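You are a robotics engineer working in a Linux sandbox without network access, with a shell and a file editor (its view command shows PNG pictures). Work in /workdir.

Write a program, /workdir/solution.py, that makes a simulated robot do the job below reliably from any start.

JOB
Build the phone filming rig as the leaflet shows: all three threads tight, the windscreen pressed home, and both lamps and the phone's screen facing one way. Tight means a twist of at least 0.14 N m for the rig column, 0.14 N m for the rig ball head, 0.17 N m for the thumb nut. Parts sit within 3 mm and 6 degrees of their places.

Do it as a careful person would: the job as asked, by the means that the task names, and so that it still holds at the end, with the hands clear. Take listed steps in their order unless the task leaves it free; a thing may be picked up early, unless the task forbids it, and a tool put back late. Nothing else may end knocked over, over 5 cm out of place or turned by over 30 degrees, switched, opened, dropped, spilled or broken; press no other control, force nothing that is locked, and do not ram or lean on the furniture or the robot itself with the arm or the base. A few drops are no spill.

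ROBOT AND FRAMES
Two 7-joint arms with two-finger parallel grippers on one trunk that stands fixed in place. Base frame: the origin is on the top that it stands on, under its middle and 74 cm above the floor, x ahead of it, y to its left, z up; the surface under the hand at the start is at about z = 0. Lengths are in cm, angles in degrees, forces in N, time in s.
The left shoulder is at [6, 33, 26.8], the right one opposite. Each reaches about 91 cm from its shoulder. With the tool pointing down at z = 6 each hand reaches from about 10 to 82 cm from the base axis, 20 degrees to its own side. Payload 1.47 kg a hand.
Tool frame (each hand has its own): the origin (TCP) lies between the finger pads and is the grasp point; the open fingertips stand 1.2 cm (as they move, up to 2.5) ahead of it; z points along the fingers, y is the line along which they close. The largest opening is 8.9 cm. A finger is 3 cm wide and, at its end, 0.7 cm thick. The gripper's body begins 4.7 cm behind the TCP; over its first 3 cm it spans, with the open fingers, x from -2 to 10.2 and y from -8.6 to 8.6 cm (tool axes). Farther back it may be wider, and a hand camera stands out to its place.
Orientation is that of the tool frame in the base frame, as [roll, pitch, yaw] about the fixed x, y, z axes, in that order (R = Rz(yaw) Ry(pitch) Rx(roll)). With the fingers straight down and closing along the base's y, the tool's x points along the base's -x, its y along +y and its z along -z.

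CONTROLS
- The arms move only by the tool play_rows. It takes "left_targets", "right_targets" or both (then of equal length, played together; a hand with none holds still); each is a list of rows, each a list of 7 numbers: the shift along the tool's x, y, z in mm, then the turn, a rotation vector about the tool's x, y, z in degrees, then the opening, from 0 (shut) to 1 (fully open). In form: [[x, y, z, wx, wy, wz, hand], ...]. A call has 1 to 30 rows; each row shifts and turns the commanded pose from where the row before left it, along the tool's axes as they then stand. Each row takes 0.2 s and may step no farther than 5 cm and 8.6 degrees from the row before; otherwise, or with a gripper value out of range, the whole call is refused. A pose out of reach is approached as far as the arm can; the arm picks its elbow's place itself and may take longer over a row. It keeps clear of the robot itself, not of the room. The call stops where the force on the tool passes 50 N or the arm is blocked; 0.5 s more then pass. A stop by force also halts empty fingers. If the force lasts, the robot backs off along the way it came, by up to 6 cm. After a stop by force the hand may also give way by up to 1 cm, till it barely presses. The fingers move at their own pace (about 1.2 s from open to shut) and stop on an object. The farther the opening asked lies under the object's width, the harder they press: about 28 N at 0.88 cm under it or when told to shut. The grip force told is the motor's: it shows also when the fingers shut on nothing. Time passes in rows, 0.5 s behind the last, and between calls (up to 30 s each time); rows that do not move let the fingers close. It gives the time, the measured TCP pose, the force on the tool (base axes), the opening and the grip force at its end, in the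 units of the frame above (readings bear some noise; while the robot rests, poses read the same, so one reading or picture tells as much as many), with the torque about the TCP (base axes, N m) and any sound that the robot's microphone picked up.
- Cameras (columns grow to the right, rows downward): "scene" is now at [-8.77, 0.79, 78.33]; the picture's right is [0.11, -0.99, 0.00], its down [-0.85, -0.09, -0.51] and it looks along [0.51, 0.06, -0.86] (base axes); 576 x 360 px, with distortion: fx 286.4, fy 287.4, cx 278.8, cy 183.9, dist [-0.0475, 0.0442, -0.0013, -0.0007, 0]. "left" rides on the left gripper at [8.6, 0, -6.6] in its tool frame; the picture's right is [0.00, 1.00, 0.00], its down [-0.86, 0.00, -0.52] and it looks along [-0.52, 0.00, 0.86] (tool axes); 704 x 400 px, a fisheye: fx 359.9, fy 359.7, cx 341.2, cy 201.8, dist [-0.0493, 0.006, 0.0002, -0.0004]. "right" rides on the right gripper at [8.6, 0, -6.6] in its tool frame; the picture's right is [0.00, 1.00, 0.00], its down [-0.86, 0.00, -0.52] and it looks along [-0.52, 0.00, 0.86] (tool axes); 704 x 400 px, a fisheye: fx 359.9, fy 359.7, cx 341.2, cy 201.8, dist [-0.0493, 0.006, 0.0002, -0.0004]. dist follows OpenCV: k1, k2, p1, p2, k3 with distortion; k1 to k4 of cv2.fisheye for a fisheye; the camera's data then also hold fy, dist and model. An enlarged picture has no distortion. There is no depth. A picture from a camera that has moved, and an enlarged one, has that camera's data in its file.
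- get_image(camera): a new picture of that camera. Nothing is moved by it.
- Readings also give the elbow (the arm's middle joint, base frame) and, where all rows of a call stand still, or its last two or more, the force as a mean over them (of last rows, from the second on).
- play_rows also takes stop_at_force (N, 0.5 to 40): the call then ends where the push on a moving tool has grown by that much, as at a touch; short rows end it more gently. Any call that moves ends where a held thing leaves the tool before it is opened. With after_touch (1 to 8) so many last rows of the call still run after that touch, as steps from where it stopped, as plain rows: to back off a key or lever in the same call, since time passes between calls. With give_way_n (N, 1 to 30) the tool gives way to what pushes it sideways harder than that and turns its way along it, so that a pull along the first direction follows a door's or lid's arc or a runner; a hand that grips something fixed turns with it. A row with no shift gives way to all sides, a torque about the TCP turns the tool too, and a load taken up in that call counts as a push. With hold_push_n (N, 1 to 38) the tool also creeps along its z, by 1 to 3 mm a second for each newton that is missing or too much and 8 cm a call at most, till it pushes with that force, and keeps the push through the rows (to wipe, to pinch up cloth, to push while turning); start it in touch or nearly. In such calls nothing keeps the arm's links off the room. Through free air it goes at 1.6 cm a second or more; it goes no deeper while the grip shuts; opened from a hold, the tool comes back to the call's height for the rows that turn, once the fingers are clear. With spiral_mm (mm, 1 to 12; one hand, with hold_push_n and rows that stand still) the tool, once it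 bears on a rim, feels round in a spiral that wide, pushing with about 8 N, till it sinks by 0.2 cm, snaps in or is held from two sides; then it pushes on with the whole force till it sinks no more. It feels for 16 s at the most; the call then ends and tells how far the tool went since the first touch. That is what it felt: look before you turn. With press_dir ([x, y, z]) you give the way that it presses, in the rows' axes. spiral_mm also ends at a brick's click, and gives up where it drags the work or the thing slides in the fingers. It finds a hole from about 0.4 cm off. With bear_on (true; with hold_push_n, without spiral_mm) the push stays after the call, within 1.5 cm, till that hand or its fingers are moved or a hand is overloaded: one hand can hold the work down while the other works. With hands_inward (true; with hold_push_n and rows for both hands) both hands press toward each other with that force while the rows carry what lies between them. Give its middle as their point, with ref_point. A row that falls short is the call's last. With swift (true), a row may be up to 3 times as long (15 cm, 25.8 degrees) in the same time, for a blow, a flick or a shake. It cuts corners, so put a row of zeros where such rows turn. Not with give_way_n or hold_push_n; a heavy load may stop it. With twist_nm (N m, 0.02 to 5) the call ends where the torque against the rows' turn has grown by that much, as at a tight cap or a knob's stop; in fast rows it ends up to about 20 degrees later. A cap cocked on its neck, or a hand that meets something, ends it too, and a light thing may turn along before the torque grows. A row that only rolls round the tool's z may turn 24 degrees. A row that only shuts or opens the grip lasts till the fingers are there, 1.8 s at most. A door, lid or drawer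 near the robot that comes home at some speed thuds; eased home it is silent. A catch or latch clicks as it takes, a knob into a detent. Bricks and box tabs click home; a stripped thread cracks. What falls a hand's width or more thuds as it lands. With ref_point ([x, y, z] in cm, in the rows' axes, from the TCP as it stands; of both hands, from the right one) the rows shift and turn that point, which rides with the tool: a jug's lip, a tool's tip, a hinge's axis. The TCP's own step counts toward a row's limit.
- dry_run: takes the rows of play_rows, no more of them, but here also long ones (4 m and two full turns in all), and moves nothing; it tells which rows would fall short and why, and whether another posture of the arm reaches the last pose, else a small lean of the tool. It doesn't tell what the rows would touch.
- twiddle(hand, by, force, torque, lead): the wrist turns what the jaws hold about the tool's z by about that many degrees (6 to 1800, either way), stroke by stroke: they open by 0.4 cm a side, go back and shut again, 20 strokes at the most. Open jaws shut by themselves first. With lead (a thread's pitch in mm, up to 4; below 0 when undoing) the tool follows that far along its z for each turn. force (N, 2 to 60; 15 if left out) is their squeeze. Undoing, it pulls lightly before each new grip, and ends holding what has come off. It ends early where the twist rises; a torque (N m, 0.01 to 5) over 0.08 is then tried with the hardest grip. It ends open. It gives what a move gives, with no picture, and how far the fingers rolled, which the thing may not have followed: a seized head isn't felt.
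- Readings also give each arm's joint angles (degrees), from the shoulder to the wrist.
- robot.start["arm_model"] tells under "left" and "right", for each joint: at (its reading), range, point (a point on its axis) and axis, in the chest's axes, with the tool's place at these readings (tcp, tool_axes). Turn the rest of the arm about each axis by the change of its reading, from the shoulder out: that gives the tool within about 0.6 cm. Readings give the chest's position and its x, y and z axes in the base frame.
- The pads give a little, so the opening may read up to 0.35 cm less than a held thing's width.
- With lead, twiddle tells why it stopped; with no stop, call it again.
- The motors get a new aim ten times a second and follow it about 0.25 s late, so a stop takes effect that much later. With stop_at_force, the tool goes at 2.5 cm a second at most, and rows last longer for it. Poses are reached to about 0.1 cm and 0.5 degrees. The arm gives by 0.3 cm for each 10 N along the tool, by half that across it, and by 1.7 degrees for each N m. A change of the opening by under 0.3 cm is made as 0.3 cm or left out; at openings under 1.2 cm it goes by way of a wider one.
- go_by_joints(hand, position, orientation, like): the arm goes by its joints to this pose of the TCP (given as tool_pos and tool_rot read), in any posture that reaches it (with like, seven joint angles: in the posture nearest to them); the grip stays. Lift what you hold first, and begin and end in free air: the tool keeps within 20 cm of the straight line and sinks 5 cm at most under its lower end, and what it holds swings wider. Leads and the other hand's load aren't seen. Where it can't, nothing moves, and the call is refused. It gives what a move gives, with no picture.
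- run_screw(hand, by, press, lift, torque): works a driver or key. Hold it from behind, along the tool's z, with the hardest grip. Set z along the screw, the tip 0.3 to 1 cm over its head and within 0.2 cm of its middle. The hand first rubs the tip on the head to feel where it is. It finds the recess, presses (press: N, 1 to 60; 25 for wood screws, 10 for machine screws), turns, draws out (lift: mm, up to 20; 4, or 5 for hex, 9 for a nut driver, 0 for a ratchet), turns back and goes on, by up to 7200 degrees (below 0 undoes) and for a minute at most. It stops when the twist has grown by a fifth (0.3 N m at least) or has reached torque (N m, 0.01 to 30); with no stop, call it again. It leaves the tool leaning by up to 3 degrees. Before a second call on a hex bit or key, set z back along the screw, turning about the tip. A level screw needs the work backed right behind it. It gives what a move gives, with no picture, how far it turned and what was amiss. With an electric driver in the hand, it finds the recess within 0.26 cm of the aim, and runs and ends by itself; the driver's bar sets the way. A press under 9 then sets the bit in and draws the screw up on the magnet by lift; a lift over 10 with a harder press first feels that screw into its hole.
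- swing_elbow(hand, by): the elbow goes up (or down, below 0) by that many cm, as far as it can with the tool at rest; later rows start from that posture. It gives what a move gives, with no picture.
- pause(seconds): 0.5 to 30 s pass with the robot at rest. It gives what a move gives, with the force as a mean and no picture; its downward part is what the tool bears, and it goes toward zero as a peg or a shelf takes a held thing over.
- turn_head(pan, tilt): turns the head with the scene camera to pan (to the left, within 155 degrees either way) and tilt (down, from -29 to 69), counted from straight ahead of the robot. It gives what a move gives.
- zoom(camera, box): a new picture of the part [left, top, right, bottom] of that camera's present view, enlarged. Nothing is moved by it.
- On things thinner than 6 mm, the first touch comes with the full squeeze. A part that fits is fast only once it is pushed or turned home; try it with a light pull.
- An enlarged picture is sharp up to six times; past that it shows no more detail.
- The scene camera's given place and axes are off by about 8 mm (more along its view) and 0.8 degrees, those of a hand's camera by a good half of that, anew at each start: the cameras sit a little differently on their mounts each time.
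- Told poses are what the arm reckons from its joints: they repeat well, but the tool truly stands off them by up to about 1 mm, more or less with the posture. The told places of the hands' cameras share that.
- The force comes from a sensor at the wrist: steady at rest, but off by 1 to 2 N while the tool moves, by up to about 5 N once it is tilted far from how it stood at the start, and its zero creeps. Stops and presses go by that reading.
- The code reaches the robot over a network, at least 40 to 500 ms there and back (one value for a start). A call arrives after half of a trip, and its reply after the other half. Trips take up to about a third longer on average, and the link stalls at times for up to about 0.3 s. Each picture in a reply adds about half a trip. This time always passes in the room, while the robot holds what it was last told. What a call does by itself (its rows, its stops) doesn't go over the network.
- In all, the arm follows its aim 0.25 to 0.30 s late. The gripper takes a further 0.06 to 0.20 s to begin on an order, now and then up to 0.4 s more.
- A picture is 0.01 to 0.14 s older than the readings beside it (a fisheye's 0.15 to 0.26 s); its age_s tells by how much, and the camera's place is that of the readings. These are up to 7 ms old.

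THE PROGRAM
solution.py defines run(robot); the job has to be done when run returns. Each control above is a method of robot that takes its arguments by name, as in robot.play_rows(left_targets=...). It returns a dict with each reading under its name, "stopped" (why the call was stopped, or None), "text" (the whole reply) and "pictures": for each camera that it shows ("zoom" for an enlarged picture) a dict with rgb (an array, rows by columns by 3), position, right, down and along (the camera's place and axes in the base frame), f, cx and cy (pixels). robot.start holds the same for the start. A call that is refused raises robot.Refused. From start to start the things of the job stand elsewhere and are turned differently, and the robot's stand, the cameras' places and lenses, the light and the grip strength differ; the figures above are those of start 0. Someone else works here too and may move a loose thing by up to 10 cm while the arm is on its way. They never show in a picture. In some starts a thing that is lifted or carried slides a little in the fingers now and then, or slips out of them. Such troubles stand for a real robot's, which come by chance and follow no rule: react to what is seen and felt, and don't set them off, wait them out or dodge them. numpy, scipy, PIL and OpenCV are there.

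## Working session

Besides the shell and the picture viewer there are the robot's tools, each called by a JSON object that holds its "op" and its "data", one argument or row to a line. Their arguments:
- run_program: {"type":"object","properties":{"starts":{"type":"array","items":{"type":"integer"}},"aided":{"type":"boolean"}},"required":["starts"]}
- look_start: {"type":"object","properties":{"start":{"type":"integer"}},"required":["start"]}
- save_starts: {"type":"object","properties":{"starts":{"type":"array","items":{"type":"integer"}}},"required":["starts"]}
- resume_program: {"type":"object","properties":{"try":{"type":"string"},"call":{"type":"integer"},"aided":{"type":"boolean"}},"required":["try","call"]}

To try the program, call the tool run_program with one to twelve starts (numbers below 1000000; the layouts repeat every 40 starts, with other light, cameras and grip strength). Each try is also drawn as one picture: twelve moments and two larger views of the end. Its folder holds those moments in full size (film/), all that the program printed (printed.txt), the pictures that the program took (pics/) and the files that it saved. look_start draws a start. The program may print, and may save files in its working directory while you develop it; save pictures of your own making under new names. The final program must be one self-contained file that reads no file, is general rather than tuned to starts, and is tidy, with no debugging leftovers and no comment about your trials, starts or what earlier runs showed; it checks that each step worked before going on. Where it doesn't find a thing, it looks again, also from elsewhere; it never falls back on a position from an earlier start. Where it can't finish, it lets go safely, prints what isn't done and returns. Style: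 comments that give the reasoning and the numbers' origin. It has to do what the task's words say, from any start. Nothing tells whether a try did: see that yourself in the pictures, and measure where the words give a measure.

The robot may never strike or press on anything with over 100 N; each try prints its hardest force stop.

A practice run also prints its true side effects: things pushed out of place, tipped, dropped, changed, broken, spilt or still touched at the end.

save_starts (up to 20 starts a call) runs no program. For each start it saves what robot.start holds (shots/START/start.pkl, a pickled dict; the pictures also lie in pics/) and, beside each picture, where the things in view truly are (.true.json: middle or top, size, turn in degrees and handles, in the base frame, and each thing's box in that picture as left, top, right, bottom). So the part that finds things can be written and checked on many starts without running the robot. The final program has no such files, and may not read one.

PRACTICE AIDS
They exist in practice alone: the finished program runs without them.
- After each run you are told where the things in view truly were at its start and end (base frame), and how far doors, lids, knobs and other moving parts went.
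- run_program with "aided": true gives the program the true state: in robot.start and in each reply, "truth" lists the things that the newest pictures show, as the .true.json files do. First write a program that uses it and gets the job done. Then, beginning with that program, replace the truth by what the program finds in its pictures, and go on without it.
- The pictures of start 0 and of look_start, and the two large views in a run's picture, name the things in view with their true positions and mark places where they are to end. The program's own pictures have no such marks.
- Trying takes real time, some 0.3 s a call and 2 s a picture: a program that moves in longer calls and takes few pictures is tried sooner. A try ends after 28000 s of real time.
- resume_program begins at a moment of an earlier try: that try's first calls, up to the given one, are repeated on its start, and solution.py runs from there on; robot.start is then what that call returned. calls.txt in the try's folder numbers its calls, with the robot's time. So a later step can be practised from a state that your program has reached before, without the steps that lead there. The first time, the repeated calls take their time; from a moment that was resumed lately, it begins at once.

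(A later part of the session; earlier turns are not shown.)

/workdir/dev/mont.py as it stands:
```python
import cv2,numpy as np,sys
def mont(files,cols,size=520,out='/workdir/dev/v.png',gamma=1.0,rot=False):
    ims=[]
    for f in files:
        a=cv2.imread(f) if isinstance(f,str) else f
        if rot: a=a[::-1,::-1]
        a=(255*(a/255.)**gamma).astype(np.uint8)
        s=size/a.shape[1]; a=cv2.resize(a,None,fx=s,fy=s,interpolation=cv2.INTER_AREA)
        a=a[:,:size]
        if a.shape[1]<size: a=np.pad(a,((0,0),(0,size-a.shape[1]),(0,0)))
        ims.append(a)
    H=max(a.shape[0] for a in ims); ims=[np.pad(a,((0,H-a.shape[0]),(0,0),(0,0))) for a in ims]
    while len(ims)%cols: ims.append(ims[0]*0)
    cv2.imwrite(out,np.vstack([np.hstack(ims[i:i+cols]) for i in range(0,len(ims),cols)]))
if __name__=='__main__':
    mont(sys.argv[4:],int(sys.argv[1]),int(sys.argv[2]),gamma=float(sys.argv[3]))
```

{"op": "run_program", "data": {
  "starts": [6009,6016,6017,6025,6032,6039]
}}

```text
start 6009: the program ran to its end; ended at 1409 s after 823 calls; force stops 0; side effects: none; picture: runs/048_start6009/film.png
truly, at the start (base frame, cm): cross bar middle [20.1, 29.4, 1.2], turned -108.0 degrees; video lamp middle [12.2, -6.1, 3.4], turned -18.0 degrees; white lamp filter middle [37.0, -39.0, 4.8], turned -90.0 degrees; video lamp middle [14.7, -23.3, 3.4], turned -44.0 degrees; orange lamp filter middle [41.0, -39.0, 4.8], turned -90.0 degrees; phone cradle middle [42.1, -51.2, 3.5], turned 123.0 degrees; teal phone middle [45.5, -39.0, 8.0], turned -90.0 degrees; rig microphone middle [26.0, -28.9, 3.8], turned 151.0 degrees; rig column middle [34.6, 24.5, 1.2], turned -53.0 degrees; rig ball head middle [21.6, -7.3, 1.9], turned 160.0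 degrees; thumb nut middle [44.2, 16.5, 1.1], turned -22.0 degrees; foam windscreen middle [48.5, 7.8, 1.7], turned -126.0 degrees; weighted rig base middle [37.5, -4.5, 1.4], turned -90.0 degrees; leaflet middle [68.0, -11.5, 13.3], turned -92.0 degrees
truly, at the end (base frame, cm): cross bar middle [37.5, -4.5, 15.3], turned -96.0 degrees; video lamp middle [38.9, 10.0, 18.6], turned -95.0 degrees; white lamp filter middle [37.8, 10.1, 20.5], turned -95.0 degrees; video lamp middle [35.9, -18.8, 18.7], turned -96.0 degrees; orange lamp filter middle [34.9, -18.7, 20.5], turned -96.0 degrees; phone cradle middle [38.2, 1.9, 18.8], turned -96.0 degrees; teal phone middle [38.2, 2.0, 24.9], turned -96.0 degrees; rig microphone middle [36.9, -10.8, 19.1], turned 174.0 degrees; rig column middle [37.5, -4.5, 5.4], turned 42.0 degrees; rig ball head middle [37.9, -4.3, 12.0], turned 14.0 degrees; thumb nut middle [37.5, -4.5, 16.4], turned -10.0 degrees; foam windscreen middle [36.9, -10.8, 22.2], turned 39.0 degrees
The column is tight at 0.20 N m.
The ball head is tight at 0.21 N m.
The nut is tight at 0.24 N m.
The rig is built.

start 6016: the program ran to its end; ended at 1573 s after 779 calls; force stops 0; side effects: none; picture: runs/048_start6016/film.png
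truly, at the start (base frame, cm): cross bar middle [24.0, 42.5, 1.2], turned -121.0 degrees; video lamp middle [55.8, -31.9, 3.4], turned -106.0 degrees; white lamp filter middle [37.0, -29.0, 4.8], turned -90.0 degrees; video lamp middle [52.0, 5.0, 3.4], turned 151.0 degrees; orange lamp filter middle [41.0, -29.0, 4.8], turned -90.0 degrees; phone cradle middle [50.9, -17.2, 3.5], turned -155.0 degrees; teal phone middle [45.5, -29.0, 8.0], turned -90.0 degrees; rig microphone middle [26.2, 4.8, 3.8], turned 117.0 degrees; rig column middle [38.7, 24.6, 1.2], turned 131.0 degrees; rig ball head middle [16.9, 21.8, 1.9], turned -54.0 degrees; thumb nut middle [19.8, 8.9, 1.1], turned 171.0 degrees; foam windscreen middle [26.7, -7.9, 1.7], turned 172.0 degrees; weighted rig base middle [37.5, 5.5, 1.4], turned -90.0 degrees; leaflet middle [69.3, 6.4, 13.3], turned -90.0 degrees
truly, at the end (base frame, cm): cross bar middle [37.4, 5.5, 15.3], turned 82.0 degrees; video lamp middle [35.3, -8.8, 18.7], turned -98.0 degrees; white lamp filter middle [38.2, 20.0, 20.5], turned -98.0 degrees; video lamp middle [39.3, 19.8, 18.6], turned -98.0 degrees; orange lamp filter middle [34.2, -8.7, 20.5], turned -98.0 degrees; phone cradle middle [38.3, 11.8, 18.8], turned -98.0 degrees; teal phone middle [38.3, 11.9, 24.9], turned -98.0 degrees; rig microphone middle [36.6, -0.9, 19.1], turned 82.0 degrees; rig column middle [37.5, 5.5, 5.4], turned -44.0 degrees; rig ball head middle [37.8, 5.2, 12.0], turned -38.0 degrees; thumb nut middle [37.5, 5.5, 16.4], turned 72.0 degrees; foam windscreen middle [36.6, -0.8, 22.2], turned 2.0 degrees
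The column is tight at 0.22 N m.
The ball head is tight at 0.23 N m.
The nut is tight at 0.24 N m.
The rig is built.

start 6017: the program ran to its end; ended at 2114 s after 1282 calls; force stops 0; side effects: none; picture: runs/048_start6017/film.png
truly, at the start (base frame, cm): cross bar middle [19.9, 10.6, 1.2], turned 134.0 degrees; video lamp middle [42.5, -31.1, 3.4], turned -97.0 degrees; white lamp filter middle [37.0, -49.0, 4.8], turned -90.0 degrees; video lamp middle [25.5, -62.9, 3.4], turned 18.0 degrees; orange lamp filter middle [41.0, -49.0, 4.8], turned -90.0 degrees; phone cradle middle [26.8, -27.9, 3.5], turned 177.0 degrees; teal phone middle [45.5, -49.0, 8.0], turned -90.0 degrees; rig microphone middle [50.4, -26.1, 3.8], turned 30.0 degrees; rig column middle [49.8, -17.1, 1.2], turned 46.0 degrees; rig ball head middle [48.1, 1.2, 1.9], turned 5.0 degrees; thumb nut middle [49.4, 15.1, 1.1], turned 143.0 degrees; foam windscreen middle [14.7, -39.6, 1.7], turned 45.0 degrees; leaflet middle [66.4, -19.7, 13.3], turned -92.0 degrees; weighted rig base middle [37.5, -14.5, 1.4], turned -90.0 degrees
truly, at the end (base frame, cm): cross bar middle [37.6, -14.5, 15.3], turned 85.0 degrees; video lamp middle [38.7, 0.0, 18.6], turned -95.0 degrees; white lamp filter middle [37.6, 0.1, 20.5], turned 85.0 degrees; video lamp middle [36.2, -28.9, 18.7], turned -95.0 degrees; orange lamp filter middle [35.1, -28.7, 20.5], turned -95.0 degrees; phone cradle middle [38.1, -8.1, 18.8], turned -96.0 degrees; teal phone middle [38.0, -8.0, 24.9], turned -96.0 degrees; rig microphone middle [37.0, -20.8, 19.1], turned -5.0 degrees; rig column middle [37.5, -14.5, 5.4], turned -126.0 degrees; rig ball head middle [38.0, -14.5, 12.0],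 turned -9.0 degrees; thumb nut middle [37.5, -14.4, 16.4], turned 92.0 degrees; foam windscreen middle [37.0, -20.8, 22.2], turned -19.0 degrees
Fitting the column: the column isn't where it was.
The column is tight at 0.23 N m.
Fitting the ball head: the ball head slipped.
Fitting the ball head: the ball head slipped.
Fitting the ball head: the ball head doesn't get tight.
Fitting the ball head: the ball head isn't where it was.
The ball head is tight at 0.22 N m.
The nut is tight at 0.24 N m.
Fitting the white filter: the white filter slipped.
The rig is built.

start 6025: the program ran to its end; ended at 1584 s after 872 calls; force stops 0; side effects: none; picture: runs/048_start6025/film.png
truly, at the start (base frame, cm): cross bar middle [17.8, 27.9, 1.2], turned 83.0 degrees; video lamp middle [29.2, -47.6, 3.4], turned -123.0 degrees; white lamp filter middle [37.0, -39.0, 4.8], turned -90.0 degrees; video lamp middle [51.1, -41.0, 3.4], turned -157.0 degrees; orange lamp filter middle [41.0, -39.0, 4.8], turned -90.0 degrees; phone cradle middle [49.6, -15.9, 3.5], turned -56.0 degrees; teal phone middle [45.5, -39.0, 8.0], turned -90.0 degrees; rig microphone middle [34.9, 8.8, 3.8], turned 118.0 degrees; rig column middle [20.6, -1.2, 1.2], turned -167.0 degrees; rig ball head middle [24.1, -14.3, 1.9], turned -25.0 degrees; thumb nut middle [34.8, 19.9, 1.1], turned -108.0 degrees; foam windscreen middle [63.6, -24.9, 1.7], turned -3.0 degrees; weighted rig base middle [37.5, -4.5, 1.4], turned -90.0 degrees; leaflet middle [67.8, 5.1, 13.3], turned -85.0 degrees
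truly, at the end (base frame, cm): cross bar middle [37.5, -4.4, 15.3], turned -97.0 degrees; video lamp middle [35.6, -18.7, 18.7], turned -97.0 degrees; white lamp filter middle [38.1, 10.1, 20.5], turned -97.0 degrees; video lamp middle [39.1, 10.0, 18.6], turned -97.0 degrees; orange lamp filter middle [34.5, -18.5, 20.5], turned -97.0 degrees; phone cradle middle [38.3, 2.0, 18.8], turned -98.0 degrees; teal phone middle [38.3, 2.0, 24.9], turned -98.0 degrees; rig microphone middle [36.8, -10.7, 19.1], turned 83.0 degrees; rig column middle [37.5, -4.4, 5.4], turned 40.0 degrees; rig ball head middle [37.6, -4.0, 12.0], turned 79.0 degrees; thumb nut middle [37.5, -4.4, 16.4], turned 167.0 degrees; foam windscreen middle [36.8, -10.7, 22.2], turned 5.0 degrees
The column is tight at 0.35 N m.
The ball head is tight at 0.25 N m.
The nut is tight at 0.28 N m.
The rig is built.

start 6032: the program ran to its end; ended at 1771 s after 819 calls; force stops 0; side effects: none; picture: runs/048_start6032/film.png
truly, at the start (base frame, cm): cross bar middle [14.3, 9.2, 1.2], turned 82.0 degrees; video lamp middle [26.1, -20.9, 3.4], turned 107.0 degrees; white lamp filter middle [37.0, -49.0, 4.8], turned -90.0 degrees; video lamp middle [17.9, -59.5, 3.4], turned 9.0 degrees; orange lamp filter middle [41.0, -49.0, 4.8], turned -90.0 degrees; phone cradle middle [28.2, -40.7, 3.5], turned -39.0 degrees; teal phone middle [45.5, -49.0, 8.0], turned -90.0 degrees; rig microphone middle [38.5, -30.0, 3.8], turned 179.0 degrees; rig column middle [22.7, -29.3, 1.2], turned -90.0 degrees; rig ball head middle [45.2, 2.1, 1.9], turned 153.0 degrees; thumb nut middle [32.3, 19.4, 1.1], turned -59.0 degrees; foam windscreen middle [50.1, -12.1, 1.7], turned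 -84.0 degrees; weighted rig base middle [37.5, -14.5, 1.4], turned -90.0 degrees; leaflet middle [66.9, -9.6, 13.3], turned -97.0 degrees
truly, at the end (base frame, cm): cross bar middle [37.5, -14.5, 15.3], turned 70.0 degrees; video lamp middle [42.4, -0.8, 18.6], turned -109.0 degrees; white lamp filter middle [41.4, -0.5, 20.5], turned 70.0 degrees; video lamp middle [32.4, -28.0, 18.7], turned -110.0 degrees; orange lamp filter middle [31.4, -27.6, 20.5], turned -110.0 degrees; phone cradle middle [39.7, -8.5, 18.8], turned -111.0 degrees; teal phone middle [39.8, -8.4, 24.9], turned -110.0 degrees; rig microphone middle [35.4, -20.5, 19.1], turned 160.0 degrees; rig column middle [37.5, -14.5, 5.4], turned 29.0 degrees; rig ball head middle [37.9, -14.7, 12.0], turned -25.0 degrees; thumb nut middle [37.5, -14.5, 16.4], turned -131.0 degrees; foam windscreen middle [35.4, -20.5, 22.2], turned 103.0 degrees
The column is tight at 0.24 N m.
The ball head is tight at 0.24 N m.
The nut is tight at 0.22 N m.
The rig is built.

start 6039: the program ran to its end; ended at 904 s after 474 calls; force stops 0; side effects: none; picture: runs/048_start6039/film.png
truly, at the start (base frame, cm): cross bar middle [25.2, 51.6, 1.2], turned -38.0 degrees; video lamp middle [54.5, -6.1, 3.4], turned 83.0 degrees; white lamp filter middle [37.0, -19.0, 4.8], turned -90.0 degrees; video lamp middle [11.5, -2.6, 3.4], turned -173.0 degrees; orange lamp filter middle [41.0, -19.0, 4.8], turned -90.0 degrees; phone cradle middle [18.5, -5.0, 3.5], turned -92.0 degrees; teal phone middle [45.5, -19.0, 8.0], turned -90.0 degrees; rig microphone middle [26.7, 17.2, 3.8], turned -10.0 degrees; rig column middle [49.8, 7.0, 1.2], turned -57.0 degrees; rig ball head middle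 [38.7, 28.8, 1.9], turned 48.0 degrees; thumb nut middle [15.7, 10.6, 1.1], turned -171.0 degrees; foam windscreen middle [23.3, 3.1, 1.7], turned -167.0 degrees; weighted rig base middle [37.5, 15.5, 1.4], turned -90.0 degrees; leaflet middle [69.5, 23.3, 13.3], turned -93.0 degrees
truly, at the end (base frame, cm): cross bar middle [30.3, 15.5, 1.1], turned -94.0 degrees; video lamp middle [54.5, -6.1, 3.4], turned 83.0 degrees; white lamp filter middle [37.0, -19.0, 4.8], turned -90.0 degrees; video lamp middle [11.5, -2.6, 3.4], turned -173.0 degrees; orange lamp filter middle [41.0, -19.0, 4.8], turned -90.0 degrees; phone cradle middle [18.5, -5.0, 3.5], turned -92.0 degrees; teal phone middle [45.5, -19.0, 8.0], turned -90.0 degrees; rig microphone middle [26.7, 17.2, 3.8], turned -10.0 degrees; rig column middle [37.5, 15.5, 5.4], turned -136.0 degrees; rig ball head middle [37.3, 15.0, 12.0], turned -111.0 degrees; thumb nut middle [15.7, 10.6, 1.1], turned -171.0 degrees; foam windscreen middle [50.1, 40.9, 2.4], turned 129.0 degrees
Fitting the column: the column isn't where it was.
The column is tight at 0.21 N m.
The ball head is tight at 0.24 N m.
Fitting the bar: the bar slipped.
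Fitting the bar: no hand can bring the bar to its place.
Fitting the bar: no hand can bring the bar to its place.
Fitting the bar: no hand can bring the bar to its place.
Fitting the bar: no hand can bring the bar to its place.
Fitting the bar: no hand can bring the bar to its place.
Fitting the bar: no hand can bring the bar to its place.
Not done: bar, nut, lamp 1, cradle, microphone, lamp 2, windscreen, white filter, phone, orange filter.
```

```bash
cd /workdir; ls runs/048_start6039/pics | grep png | tail -n 32 | tr '\n' ' '; python dev/mont.py 3 530 0.7 $(ls runs/048_start6039/pics/*zoom.png | sort -V | tail -n 24 | sed -n '1,9p')
```

```text
389_zoom.png 395_zoom.png 400_zoom.png 406_zoom.png 412_zoom.png 420_zoom.png 426_zoom.png 429_zoom.png 435_zoom.png 441_zoom.png 444_zoom.png 450_zoom.png 454_zoom.png 457_zoom.png 461_zoom.png 464_zoom.png 467_zoom.png 472_zoom.png 475_zoom.png 478_zoom.png 482_zoom.png 485_zoom.png 488_zoom.png 493_zoom.png 496_zoom.png 499_zoom.png 503_zoom.png 506_zoom.png 509_zoom.png 514_zoom.png 517_zoom.png 520_zoom.png 
```

View /workdir/dev/v.png

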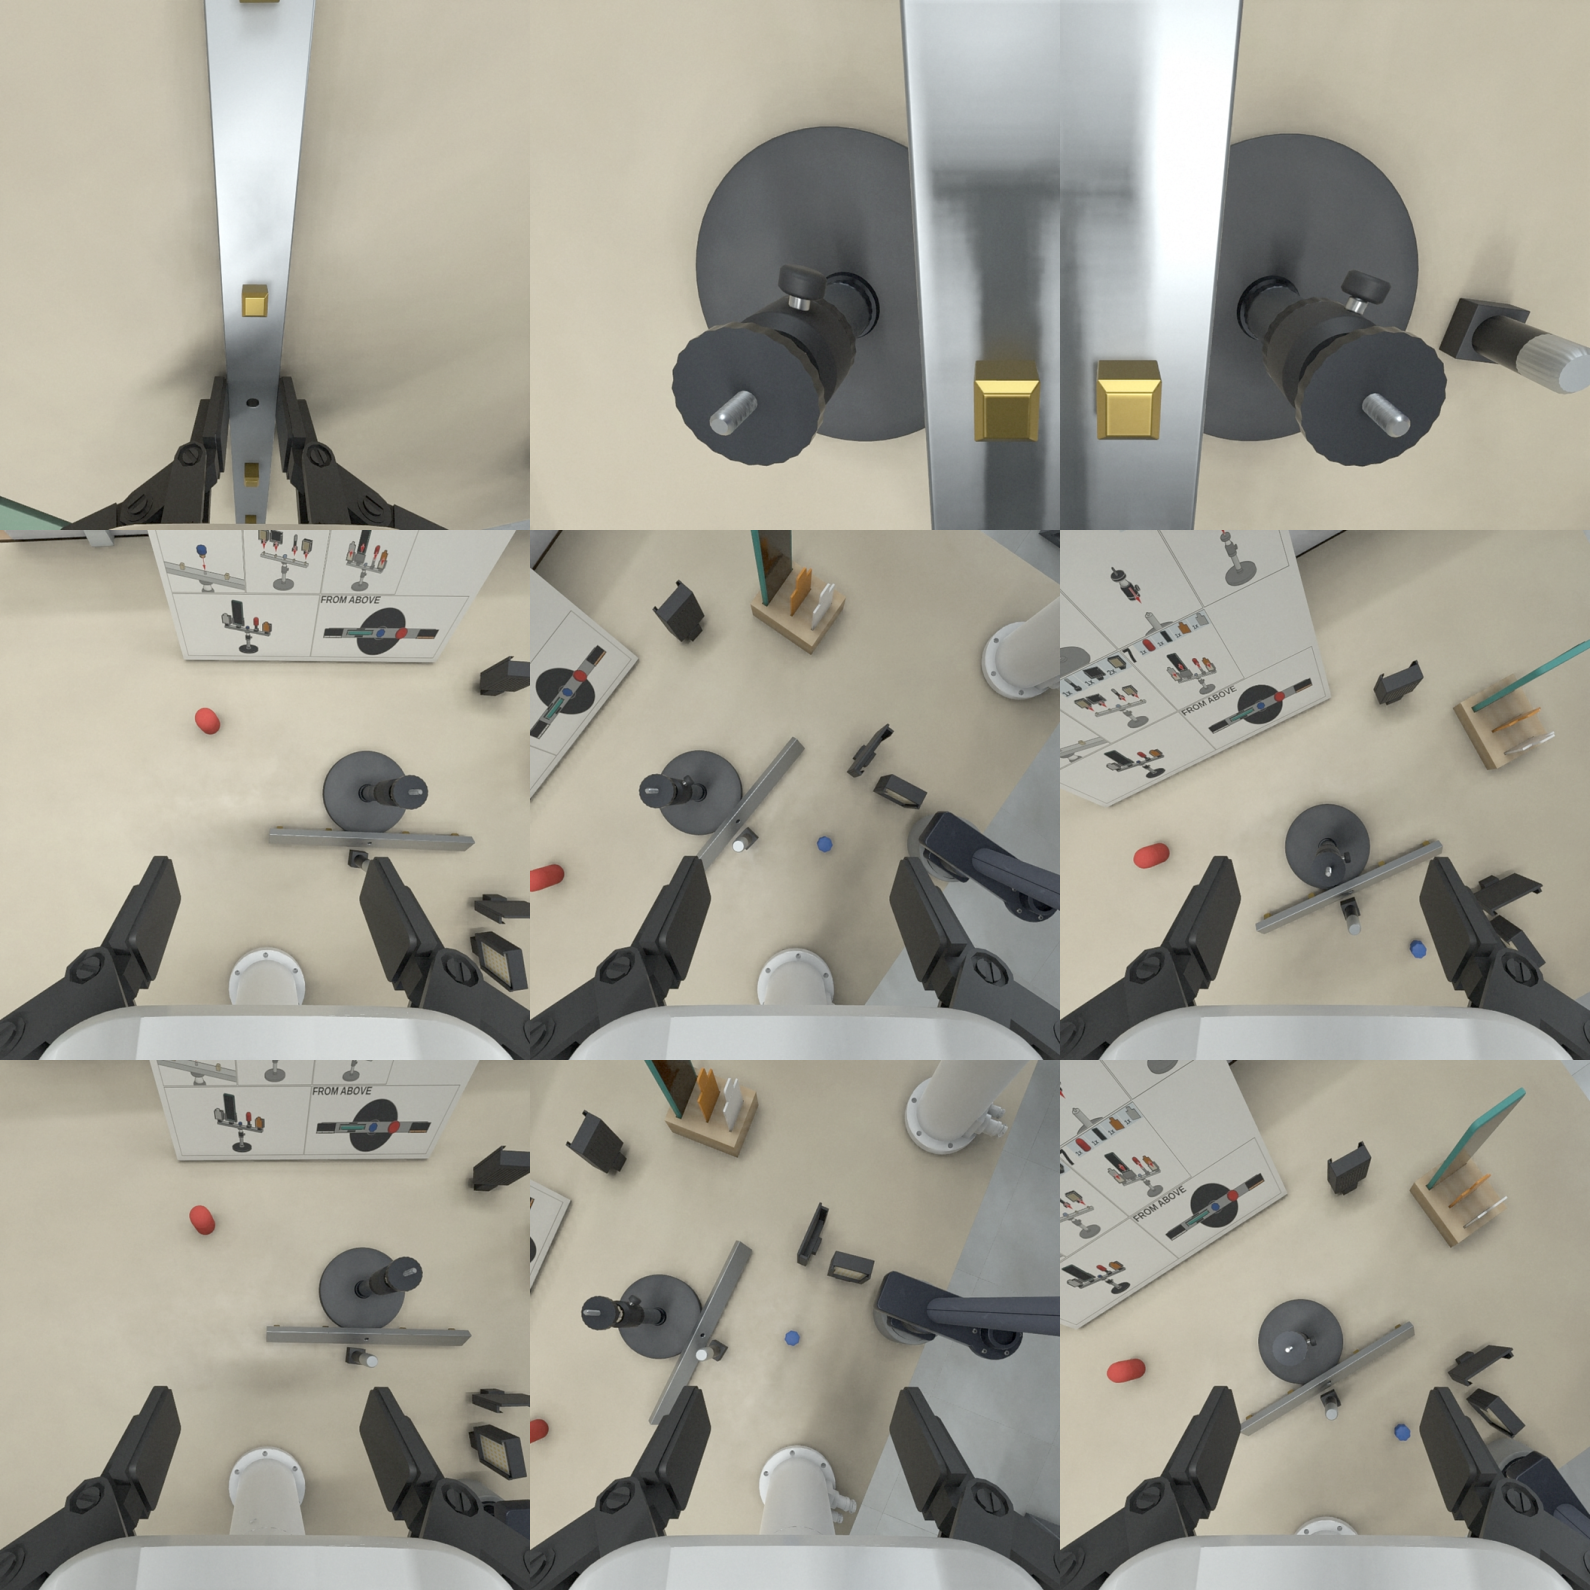

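```bash
cd /workdir && md5sum solution.py dev/final_v5.py && wc -l src/* && ls && ls runs 2>/dev/null | tail -20
```

```text
68385516d40e4019a28d2410da4f81f9  solution.py
68385516d40e4019a28d2410da4f81f9  dev/final_v5.py
    99 src/00_head.py
   101 src/10_shape.py
    61 src/15_parts.py
   243 src/20_fit.py
   495 src/30_arm.py
   279 src/35_find.py
    34 src/40_calib.py
   193 src/45_grips.py
   176 src/48_survey.py
   223 src/50_plan.py
   282 src/60_handle.py
   238 src/65_mount.py
   173 src/70_job.py
  2597 total
dev
pics
runs
shots
solution.py
src
start0
044_start4035
045_start4035
045_start4042
045_start4043
045_start4045
046_start4043
046_start4047
046_start4051
047_start5001
047_start5008
047_start5015
047_start5022
047_start5027
047_start5034
048_start6009
048_start6016
048_start6017
048_start6025
048_start6032
048_start6039
```

```bash
cd /workdir && cat src/45_grips.py
```

```text
# ---------------------------------------------------------------- where to grip, and with which hand

class Grip:
    """A way to hold a part: the tool's pose in the part's frame, and the part's width there, or its range."""

    def __init__(self, T, width, cost, by_edges=False):
        self.T, self.cost, self.by_edges = T, cost, by_edges
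        self.least, self.width = np.min(width), np.max(width)
        self.open = min(self.width + (1.2 if self.width < 1 else 1.8), FULL_WIDTH)  # on the way there and back

    def holds(self, width):
        """Whether jaws that shut to this width have the part.  The pads give by up to 0.35 cm."""
        return self.least - min(0.45, self.least / 2) < width < self.width + 0.5

    def over_table(self, T):
        """How high the fingers are, shut or open, with the part at this pose."""
        return min(box_floor(T @ self.T, gripper_boxes(width)[:4]).min() + spare
                   for width, spare in ((self.width, 0), (self.open, 0.1)))


# Where the jaws can close on a part: a point that the pads are to cover, the axis of closing, the
# width there, how far the fingertips may reach past the point, and a cost for the poorer ones.
# Those that cost MAKESHIFT or more are only for getting a part out of an awkward spot.
# The foam squashes to about half, and the ball head's knob may or may not come between the jaws.
MAKESHIFT = 3
HANDLES = {
    "column": [((0, 0, 4.6), "y", 2.4, 1.2, 0), ((0, 0, 2), "y", 2.4, 1.2, 3), ((0, 0, 3.35), "z", 6.7, 0.9, 4)],
    "ball head": [((0, 0, 5.75), "y", 3.95, 1.5, 0), ((0, 0, 1.9), "y", (3.5, 4.7), 1.2, 4),
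                  ((0, 0, 3.08), "z", 6.15, -0.5, 3)],
    "bar": [*[((x, 0, z), "y", 2.8, z - 0.3, abs(x) / 2 + 3 * (z - 0.8)) for x in (0, -3.5, 3.5) for z in (0.8, 1.3)],
            *[((x, y, 0.6), "z", 1.2, 0.5, 3 + abs(x) / 2) for x in (0, -3.5, 3.5) for y in (-0.9, 0.9)],
            ((0, 0, 0.4), "y", 2.8, 0.5, 3)],
    "nut": [((0, 0, 1.45), "y", 2.4, 0.8, 0), ((0, 0, 1.0), "y", 2.4, 0.3, 3)],
    "lamp": [((0, 0.1, 5.2), "x", 5.8, 1.0, 0), ((0, -0.1, 5.2), "y", (2.2, 2.8), 1.0, 0.5)],
    "cradle": [((0, 0.69, 5.8), "y", 0.42, 1.0, 0), ((0, 0.1, 5.2), "x", 8.1, 1.0, 3)],
    "microphone": [((0, 0, 6.0), "y", 1.9, 1.2, 0)],
    "windscreen": [((0, 0, 2.6), "y", (1.5, 3.4), 1.0, 0), ((0, 0, 2.35), "z", (2, 4.7), 1.0, 4)],
    "phone": [((0, 0, 13.0), "y", 0.86, 1.2, 0),
              *[((x, 0, z), "y", 0.86, 1.0, 3) for x in (-2.4, 2.4) for z in (3, 7.4, 12)]],
    "filter": [((0, 0, 5.6), "y", 0.3, 0.6, 0)],
}
# A flat part that has fallen is taken by its side edges, with the pads' lowest corners: at which
# height of the part, its width there, and the tool's tilts.  An upright tool would cover more than a filter's tab.
EDGES = {"phone": [(8.5, 7.2, (0, 25, 35, 45, 55))], "cradle": [(5.0, 8.1, (25, 35, 45, 55))],
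         "filter": [(5.9, 2.2, (25, 35, 45, 55)), (2.6, 5.1, (0, 25))]}
ROUND = ("column", "ball head", "nut", "windscreen")
# The turns about its z axis after which a part is the same again.
SPINS = {**{kind: range(0, 360, 30) for kind in ROUND}, "microphone": (0, 90, 180, 270), "bar": (0, 180),
         "filter": (0, 180), "lamp": (0,), "cradle": (0,), "phone": (0,)}


class Part(Body):
    def __init__(self, name):
        self.name, self.kind = name, "filter" if "filter" in name else name.rstrip(" 12")
        super().__init__(SHAPES[name.rstrip(" 12")], np.eye(4))
        self.spins = [turn("z", a) for a in SPINS.get(self.kind, (0,))]
        self.rests = [T for T in rests(self.shape, self.spins) if name not in RACK or T[2, 2] > -0.1]
        self.lost = True  # whether it has to be looked for
        self.askew = False  # whether it may lie on top of something, or lean on it
        self.on = None  # the part of the rig that carries it
        self.failed = []  # the moves that did not work out
        self.mistaken = []  # the poses at which a close look did not find it

    def yaw_for(self, cm):
        """A round part that stands shows no yaw, so it keeps the one that its grip was planned with."""
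        return 0.01 if self.kind in ROUND and abs(self.T[2, 2]) > 0.99 else super().yaw_for(cm)

    def stack(self):
        """The parts from the bottom up to this one."""
        return (self.on.stack() if self.on else []) + [self]

    @property
    def fitted(self):
        return self.stack()[0].kind == "base"


def from_above(point, closing):
    """The tool at a point with this line of closing, and pointing down as well as it then can."""
    down = unit(closing * closing[2] - UP)
    return pose(point, np.column_stack([np.cross(closing, down), closing, down]))


def grips_for(part):
    """The grips that a part offers as it lies: jaws about level, and the tool at most 65 degrees from vertical."""
    grips, spins, T = [], part.spins, part.T
    if part.kind in ROUND and abs(T[2, 2]) < 0.97:
        spins = [turn("z", heading(T[2, :2]))]  # it lies or leans: the one spin that makes its y axis level
    for (point, axis, width, depth, cost), spin in itertools.product(HANDLES[part.kind], spins):
        for sign in (1, -1) if len(spins) == 1 else (1,):
            closing, widest = sign * (T @ spin)[:3, "xyz".index(axis)], np.max(width)
            for tilt in (0, -25, 25, -35, 35, -45, 45, -55, 55, -65, 65) if abs(closing[2]) < 0.7 else ():
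                tool = from_above(apply(T @ spin, point), closing) @ turn("y", tilt)
                tool = tool @ shift(z=depth - fingertip(widest))
                # The fingers stay 1.5 mm off the table, as long as enough of the pads still covers the point.
                back = max(0.15 - box_floor(tool, gripper_boxes(widest)[:2]).min(), 0) / -tool[2, 2]
                if back < max(depth, 0) + 0.1:
                    grips.append(Grip(inv(T) @ tool @ shift(z=-back), width, cost + 4 * closing[2] ** 2))
    for z, width, tilts in EDGES.get(part.kind, ()) if lean(T) > 20 and abs(T[2, 0]) < 0.6 else ():
        for sign, tilt in itertools.product((1, -1), sorted({*tilts, *(-t for t in tilts)})):
            tool = from_above(apply(T, (0, 0, z)) + 0.1 * UP, sign * T[:3, 0]) @ turn("y", tilt)
            grips.append(Grip(inv(T) @ tool @ shift(1.5 * np.sign(tilt), 0, -fingertip(width)), width, MAKESHIFT, True))
    # A long part may be in the way of the gripper's body or camera.
    cloud = part.shape.cloud()[::4]
    return [g for g in grips if box_distance(apply(inv(g.T), cloud), gripper_boxes(g.width)[8:]).min() > 0.8]


def presses_on(part):
    """Where the shut fingers can press on the middle of a part's top, as grips of no width."""
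    over = apply(part.T, part.shape.centroid) + 10 * UP
    (depth,), _ = part.shape.cast(apply(inv(part.T), over), -part.T[None, 2, :3])
    tools = [shift(*(over - depth * UP)) @ turn("z", yaw) @ DOWN @ turn("y", tilt)
             @ shift(1.5 * np.sign(tilt), 0, -fingertip(0))
             for yaw in range(0, 360, 30) for tilt in (0, -30, 30, -45, 45, -60, 60) if np.isfinite(depth)]
    return [Grip(inv(part.T) @ tool, 0, 0) for tool in tools]


def retreat(part, grip):
    """How far the tool has to back along its z axis till the open fingers are clear of the part."""
    c = apply(inv(grip.T), part.shape.cloud())
    between = (abs(c[:, 0]) < 2.2) & (abs(c[:, 1]) < grip.open / 2 + 2)
    return max(fingertip(grip.open) - c[between, 2].min(initial=9) + 1, 3)


class Move:
    """A plan: one hand takes a part by a grip and brings it to a goal."""

    def __init__(self, part, hand, grip, goal, cost, q):
        self.part, self.hand, self.grip, self.cost = part, hand, grip, cost
        self.start, self.goal, self.q = part.T, goal, q  # q: the arm's postures at these two

    def way_cost(self, room):
        """What the straight ways at both ends add to the cost: back along the tool, and upward with the part."""
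        cost, arm = 0, self.hand.arm
        for T, q, rise in zip((self.start, self.goal), self.q, (3, 7.2)):
            tool = T @ self.grip.T
            poses = np.array([tool, tool @ shift(z=-retreat(self.part, self.grip) - 1), shift(z=rise) @ tool])
            postures, arrived = arm.descend(poses, np.tile(q, (3, 1)), 12)
            gap = min(room.arm_gap(*stance, self.grip.open) for stance in zip(postures, poses))
            if not arrived.all() or gap < 1 or room.hand_gap(poses[1], self.grip.open) < 0.5:
                return np.inf
            cost += max(arm.strain(postures).max() - arm.strain(q), 0) + 2 * max(1 - gap / 5, 0) ** 2
        return cost


def stances(hand, room, poses, grips):
    """What it costs a hand to hold a part at each pose by the grip beside it, and the arm's postures."""
    cost, q = np.full(len(grips), np.inf), np.zeros((len(grips), 7))
    for i, (T, grip) in enumerate(zip(poses, grips)):
        tool = T @ grip.T
        if tool[2, 2] > -0.4 or grip.over_table(T) < 0.1:
            continue
        wide, narrow = room.hand_gap(tool, grip.open), room.hand_gap(tool, grip.width)
        if wide > 0.15 and narrow > 0.15:
            gap = min(wide, room.hand_gap(tool @ shift(z=-3), grip.open), room.hand_gap(tool @ shift(z=-7), grip.open))
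            if gap > 0.15:
                cost[i] = 2 * max(1 - gap / 2.5, 0) ** 2
    good = np.nonzero(np.isfinite(cost))[0]
    if len(good):
        q[good], strain = hand.arm.solve([poses[i] @ grips[i].T for i in good])
        cost[good] += strain
    return cost, q


def plan_move(job, part, goals, upright_tool=False, offer=grips_for):
    """The easiest move that brings the part to one of the goals, which differ only in yaw; or None."""
    grips = [g for g in offer(part) if (goals[0] @ g.T)[2, 2] < (-0.995 if upright_tool else -0.4)
             and not (upright_tool and g.cost >= MAKESHIFT)]
    options = []
    for hand in job.hands:
        room = hand.room(without=[part], planning=True)
        take, q_take = stances(hand, room, [part.T] * len(grips), grips)
        for i, grip in enumerate(grips):  # what has failed is tried again only when little else is left
            take[i] += grip.cost + sum(1 + 2 * (apart(m.grip.T, grip.T)[1] < 20) for m in part.failed
                                       if m.hand is hand and apart(m.start, part.T)[0] < 1.5)
        best = [i for i in np.argsort(take)[:max(8, 72 // len(goals))] if np.isfinite(take[i])]
        # Where the fingers would meet the table first, the part is let go up to 7 mm above it.
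        pairs = [(i, shift(z=np.clip(0.15 - grips[i].over_table(goal), 0, 0.7)) @ goal)
                 for i, goal in itertools.product(best, goals)]
        give, q_give = stances(hand, room, [T for _, T in pairs], [grips[i] for i, _ in pairs])
        for (i, goal), cost, q in zip(pairs, give, q_give):
            tilts = (part.T @ grips[i].T)[2, 2] + (goal @ grips[i].T)[2, 2] + 2
            total = take[i] + cost + 2 * tilts + 0.1 * abs(q - q_take[i]).max() + 6 * (goal - goals[0])[2, 3]
            if np.isfinite(total):
                options.append((Move(part, hand, grips[i], goal, total, (q_take[i], q)), room))
    best, least = None, np.inf
    for move, room in sorted(options, key=lambda o: o[0].cost)[:60]:
        if move.cost < least - 0.1:
            move.cost += move.way_cost(room)
            if move.cost < least:
                best, least = move, move.cost
    return best
```

```bash
cd /workdir && cat src/50_plan.py
```

```text
# ---------------------------------------------------------------- the order of work

# The leaflet's steps: a part, the part that takes it, its seat there, and how far above that seat
# the two first meet.  Seen from the front, the white lamp and the phone are on the left.
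Step = collections.namedtuple("Step", "part on seat entry")
STEPS = (
    Step("column", "base", shift(z=2.0), 0.76),
    Step("ball head", "column", shift(z=6.0), 0.76),
    Step("bar", "ball head", shift(z=6.15), 1.75),
    Step("nut", "ball head", shift(z=7.35), 0.59),
    *[Step(name, "bar", shift(x, 0, 1.2), 1.2) for name, x in zip(("lamp 1", "cradle", "microphone", "lamp 2"), PEGS)],
    Step("windscreen", "microphone", shift(z=4.5), 3.1),
    Step("white filter", "lamp 1", shift(0, -1.2, 2.0), 4.7),
    Step("phone", "cradle", shift(z=2.2), 4.8),
    Step("orange filter", "lamp 2", shift(0, -1.2, 2.0), 4.7),
)
# Leaning fingers that hold a filter by its edges meet the lamp early, and it slides the last bit by itself.
LAST_SLIDE = 1.8


def place_of(job, step):
    """Where a step's part belongs.  The bar may point any way, and sets the way for the rest."""
    T = job.parts[step.on].T @ step.seat
    return shift(*T[:3, 3]) @ turn("z", job.bar_yaw) if step.part == "bar" else T


@contextlib.contextmanager
def imagined(poses):
    """Lets a plan be made as if some parts were at these poses."""
    real = {part: part.T for part in poses}
    try:
        for part, T in poses.items():
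            part.T = T
        yield
    finally:
        for part, T in real.items():
            part.T = T


def rig_before(job, last=None):
    """The poses that the parts still to be fitted before a step will have by then."""
    poses = {}
    for step in itertools.takewhile(lambda s: s is not last, STEPS):
        if not job.parts[step.part].fitted:
            with imagined(poses):
                place = place_of(job, step)
            poses[job.parts[step.part]] = place
    return poses


def plan_step(job, step, upright_tool=True):
    """The move that will fit a step's part when its turn has come, or None."""
    part = job.parts[step.part]
    with imagined(rig_before(job, step)):
        place = upright(place_of(job, step))
        if part.kind == "filter" and lean(part.T) > 20:
            place = shift(z=LAST_SLIDE) @ place
        return plan_move(job, part, [place @ spin for spin in part.spins], upright_tool)


def choose_bar_yaw(job):
    """The rig is to face as the leaflet does, unless the hands could then not bring the rack's things to it."""
    lamps = [job.parts[name] for name in ("lamp 1", "lamp 2")]
    for swing in (0, 25, -25, 50, -50, 90, 0):
        job.bar_yaw = heading(job.fixed[0].T[:3, 0]) + swing
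        if all(plan_step(job, step) for step in STEPS if step.part in RACK):
            break
    if not any(lamp.lost for lamp in lamps):  # each lamp goes to the nearer end
        along_bar = turn("z", job.bar_yaw)[:, 0]
        lamps[0].T, lamps[1].T = sorted((lamp.T for lamp in lamps), key=lambda T: T[:, 3] @ along_bar)


def spot_costs(job, part):
    """For each point of the grid: how poor a spot it is for the part, and the room there once the rig is finished."""
    things = [b for b in job.bodies() if b is not part] + [Body(p.shape, T) for p, T in rig_before(job).items()]
    cells = ((np.concatenate([b.cloud() for b in things])[:, :2] - GRID[0, 0]) / CELL).round().astype(int)
    free = job.table.astype(np.uint8)
    free[tuple(cells[((cells >= 0) & (cells < free.shape)).all(1)].T)] = 0
    clearance = cv2.distanceTransform(free, cv2.DIST_L2, 5) * CELL
    # An arm works best from 30 to 55 cm off its shoulder, and 12 cm of room suit any grip.
    reach = np.min([abs(np.linalg.norm(GRID - hand.arm.shoulder[:2], axis=2) - 42) for hand in job.hands], 0)
    cost = (0.3 * np.maximum(12 - clearance, 0) + 0.15 * np.maximum(reach - 12, 0)
            + 0.15 * np.maximum(20 - GRID[..., 0], 0)
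            + 0.02 * sum(np.linalg.norm(GRID - body.middle()[:2], axis=2) for body in (part, job.parts["base"])))
    return cost, clearance


def free_spots(job, part, count=12):
    """Spots on the table with room for a hand all round; the best first."""
    cost, clearance = spot_costs(job, part)
    cost[clearance < 5.5] = np.inf
    for _ in range(count):
        spot = GRID[np.unravel_index(cost.argmin(), cost.shape)]
        if np.isfinite(cost.min()):
            yield shift(*spot)
        cost[np.linalg.norm(GRID - spot, axis=2) < 9] = np.inf


def plan_shift(job, part, attitudes, then, good):
    """A move that sets the part on a free spot, such that `then` finds a plan afterwards; or None.

    `attitudes` gives the poses to choose from at a spot.  The move's cost takes in that of the
    plan after it, and the search ends early if it is as low as `good`.
    """
    room, found = job.hands[0].room(without=[part], planning=True), []
    for spot in free_spots(job, part):
        goals = [T for T in attitudes(spot) if room.load_gap(Body(part.shape, T)) > 2]
        move = plan_move(job, part, goals) if goals else None
        if move:
            with imagined({part: move.goal}):
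                after = then()
            if after:
                move.cost += after.cost + 0.2 * len(found)
                found.append(move)
                if move.cost < good or len(found) == 3:
                    break
    return min(found, key=lambda m: m.cost, default=None)


def plan_laying(job, part, then):
    """A move that lays the part on a free spot, its top toward a shoulder, such that `then` finds a plan; or None."""
    spins = [turn("z", a) for a in range(0, 360, 3)] if part.kind in ROUND and lean(part.T) < 160 else part.spins
    rest = max((T @ spin for T in part.rests if abs(T[2, 2]) < 0.7 for spin in spins),
               key=lambda T: T[2, :3] @ part.T[2, :3])
    rest = settled(part.shape, turn("z", -heading(rest[:3, 2])) @ rest)

    def lying(spot):
        return [spot @ turn("z", heading(hand.arm.shoulder - spot[:3, 3]) + a) @ rest
                for hand in job.hands for a in (0, 30, -30)]

    return plan_shift(job, part, lying, then, 4)


def plan_standing(job, part, then):
    """The first of the moves that stand the part on a free spot, such that `then` finds a plan; or None.

    A lying part is stood up with a tool that leans 45 degrees one way and then the other.  That is
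    easy only if its top points at the shoulder, so it may first have to be laid down that way round.
    """
    def stand():
        return plan_shift(job, part, lambda spot: [spot @ turn("z", a) for a in range(0, 360, 30)], then, 3.5)

    direct = stand()
    if lean(part.T) < 45 or direct and direct.cost < 4:
        return direct
    laid = plan_laying(job, part, stand)
    return laid if laid and (not direct or laid.cost + 1 < direct.cost) else direct


def plan_rolling(job, part, then):
    """A move that rolls the bar toward its underside and past the point where it tips by itself; or None.

    From its side that is 30 degrees, and from its pegs 12.  The fingers must not end up under it.
    """
    def afterwards():
        with imagined({part: on_table(part.T) @ rest}):
            return then() if lean(rest) < 5 else plan_rolling(job, part, then)

    # The angles at which it is let go, and at which it then comes to rest.
    if lean(part.T) > 160:
        stages = (155, 130), (-155, -130)
    else:
        stages = ((50, 0), (90, 90)) if lean(part.T) > 110 else ((50, 0),)
    for angles in stages:
        rolled, rest = (settled(part.shape, turn("x", math.copysign(1, part.T[2, 1]) * angle)) for angle in angles)
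        poses = [turn("z", a) @ rolled for a in range(0, 360, 20)]
        move = plan_shift(job, part, lambda spot: [spot @ T for T in poses], afterwards, 16)
        if move:
            return move
    return None


def plan_drag(job, part):
    """For a low part that no grip gets at: a move that drags it toward the open with the fingertips on it, or None."""
    if np.ptp(part.cloud()[:, 2]) > 4.5:
        return None
    cost, clearance = spot_costs(job, part)
    way = GRID - part.middle()[:2]
    length = np.linalg.norm(way, axis=2)
    cost = np.where((length > 4) & (length < 16) & (clearance > 3), cost + 0.05 * length, np.inf)
    room = job.hands[0].room(without=[part], planning=True)
    tightest = min(room.load_gap(part), 0.5) - 0.2
    for _ in range(16):
        if not np.isfinite(cost.min()):
            break
        best = way[np.unravel_index(cost.argmin(), cost.shape)]
        cost[np.linalg.norm(way - best, axis=2) < 4] = np.inf
        poses = [shift(*best * share) @ part.T for share in np.linspace(0, 1, 12)]
        if all(room.load_gap(Body(part.shape, T)) > tightest for T in poses):
            presses = [g for g in presses_on(part) if all(room.hand_gap(T @ g.T, 0) > 0.5 for T in poses[::2])]
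            move = plan_move(job, part, poses[-1:], offer=lambda _: presses)
            if move:
                return move
    return None


def plan_preparation(job, step):
    """The next move that is needed before the step's part can be fitted from straight above, or None.

    A part that lies, or that the rig will overhang, is stood on a free spot.  If a neighbour leaves
    no room for the fingers, that one is moved first.  A flat part can't stand, and goes in with a leaning tool.
    """
    part = job.parts[step.part]
    if part.lost or plan_step(job, step):
        return None
    if part.name in RACK:
        leaning = functools.partial(plan_step, job, step, upright_tool=False)
        return None if lean(part.T) < 20 or leaning() else plan_laying(job, part, leaning) or plan_drag(job, part)

    def plan_part():
        set_right = plan_rolling if part.kind == "bar" and lean(part.T) > 40 else plan_standing
        return plan_step(job, step) or set_right(job, part, lambda: plan_step(job, step))

    move = plan_part()
    loose = [p for p in job.parts.values() if not (p.fitted or p.lost or p is part or p.name in RACK)]
    for other in sorted(loose, key=lambda p: np.linalg.norm(p.middle() - part.middle()))[:3]:
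        if not move:
            with imagined({other: shift(z=-100)}):
                helps = plan_part()
            move = helps and plan_standing(job, other, plan_part)
    return move or plan_drag(job, part)
```

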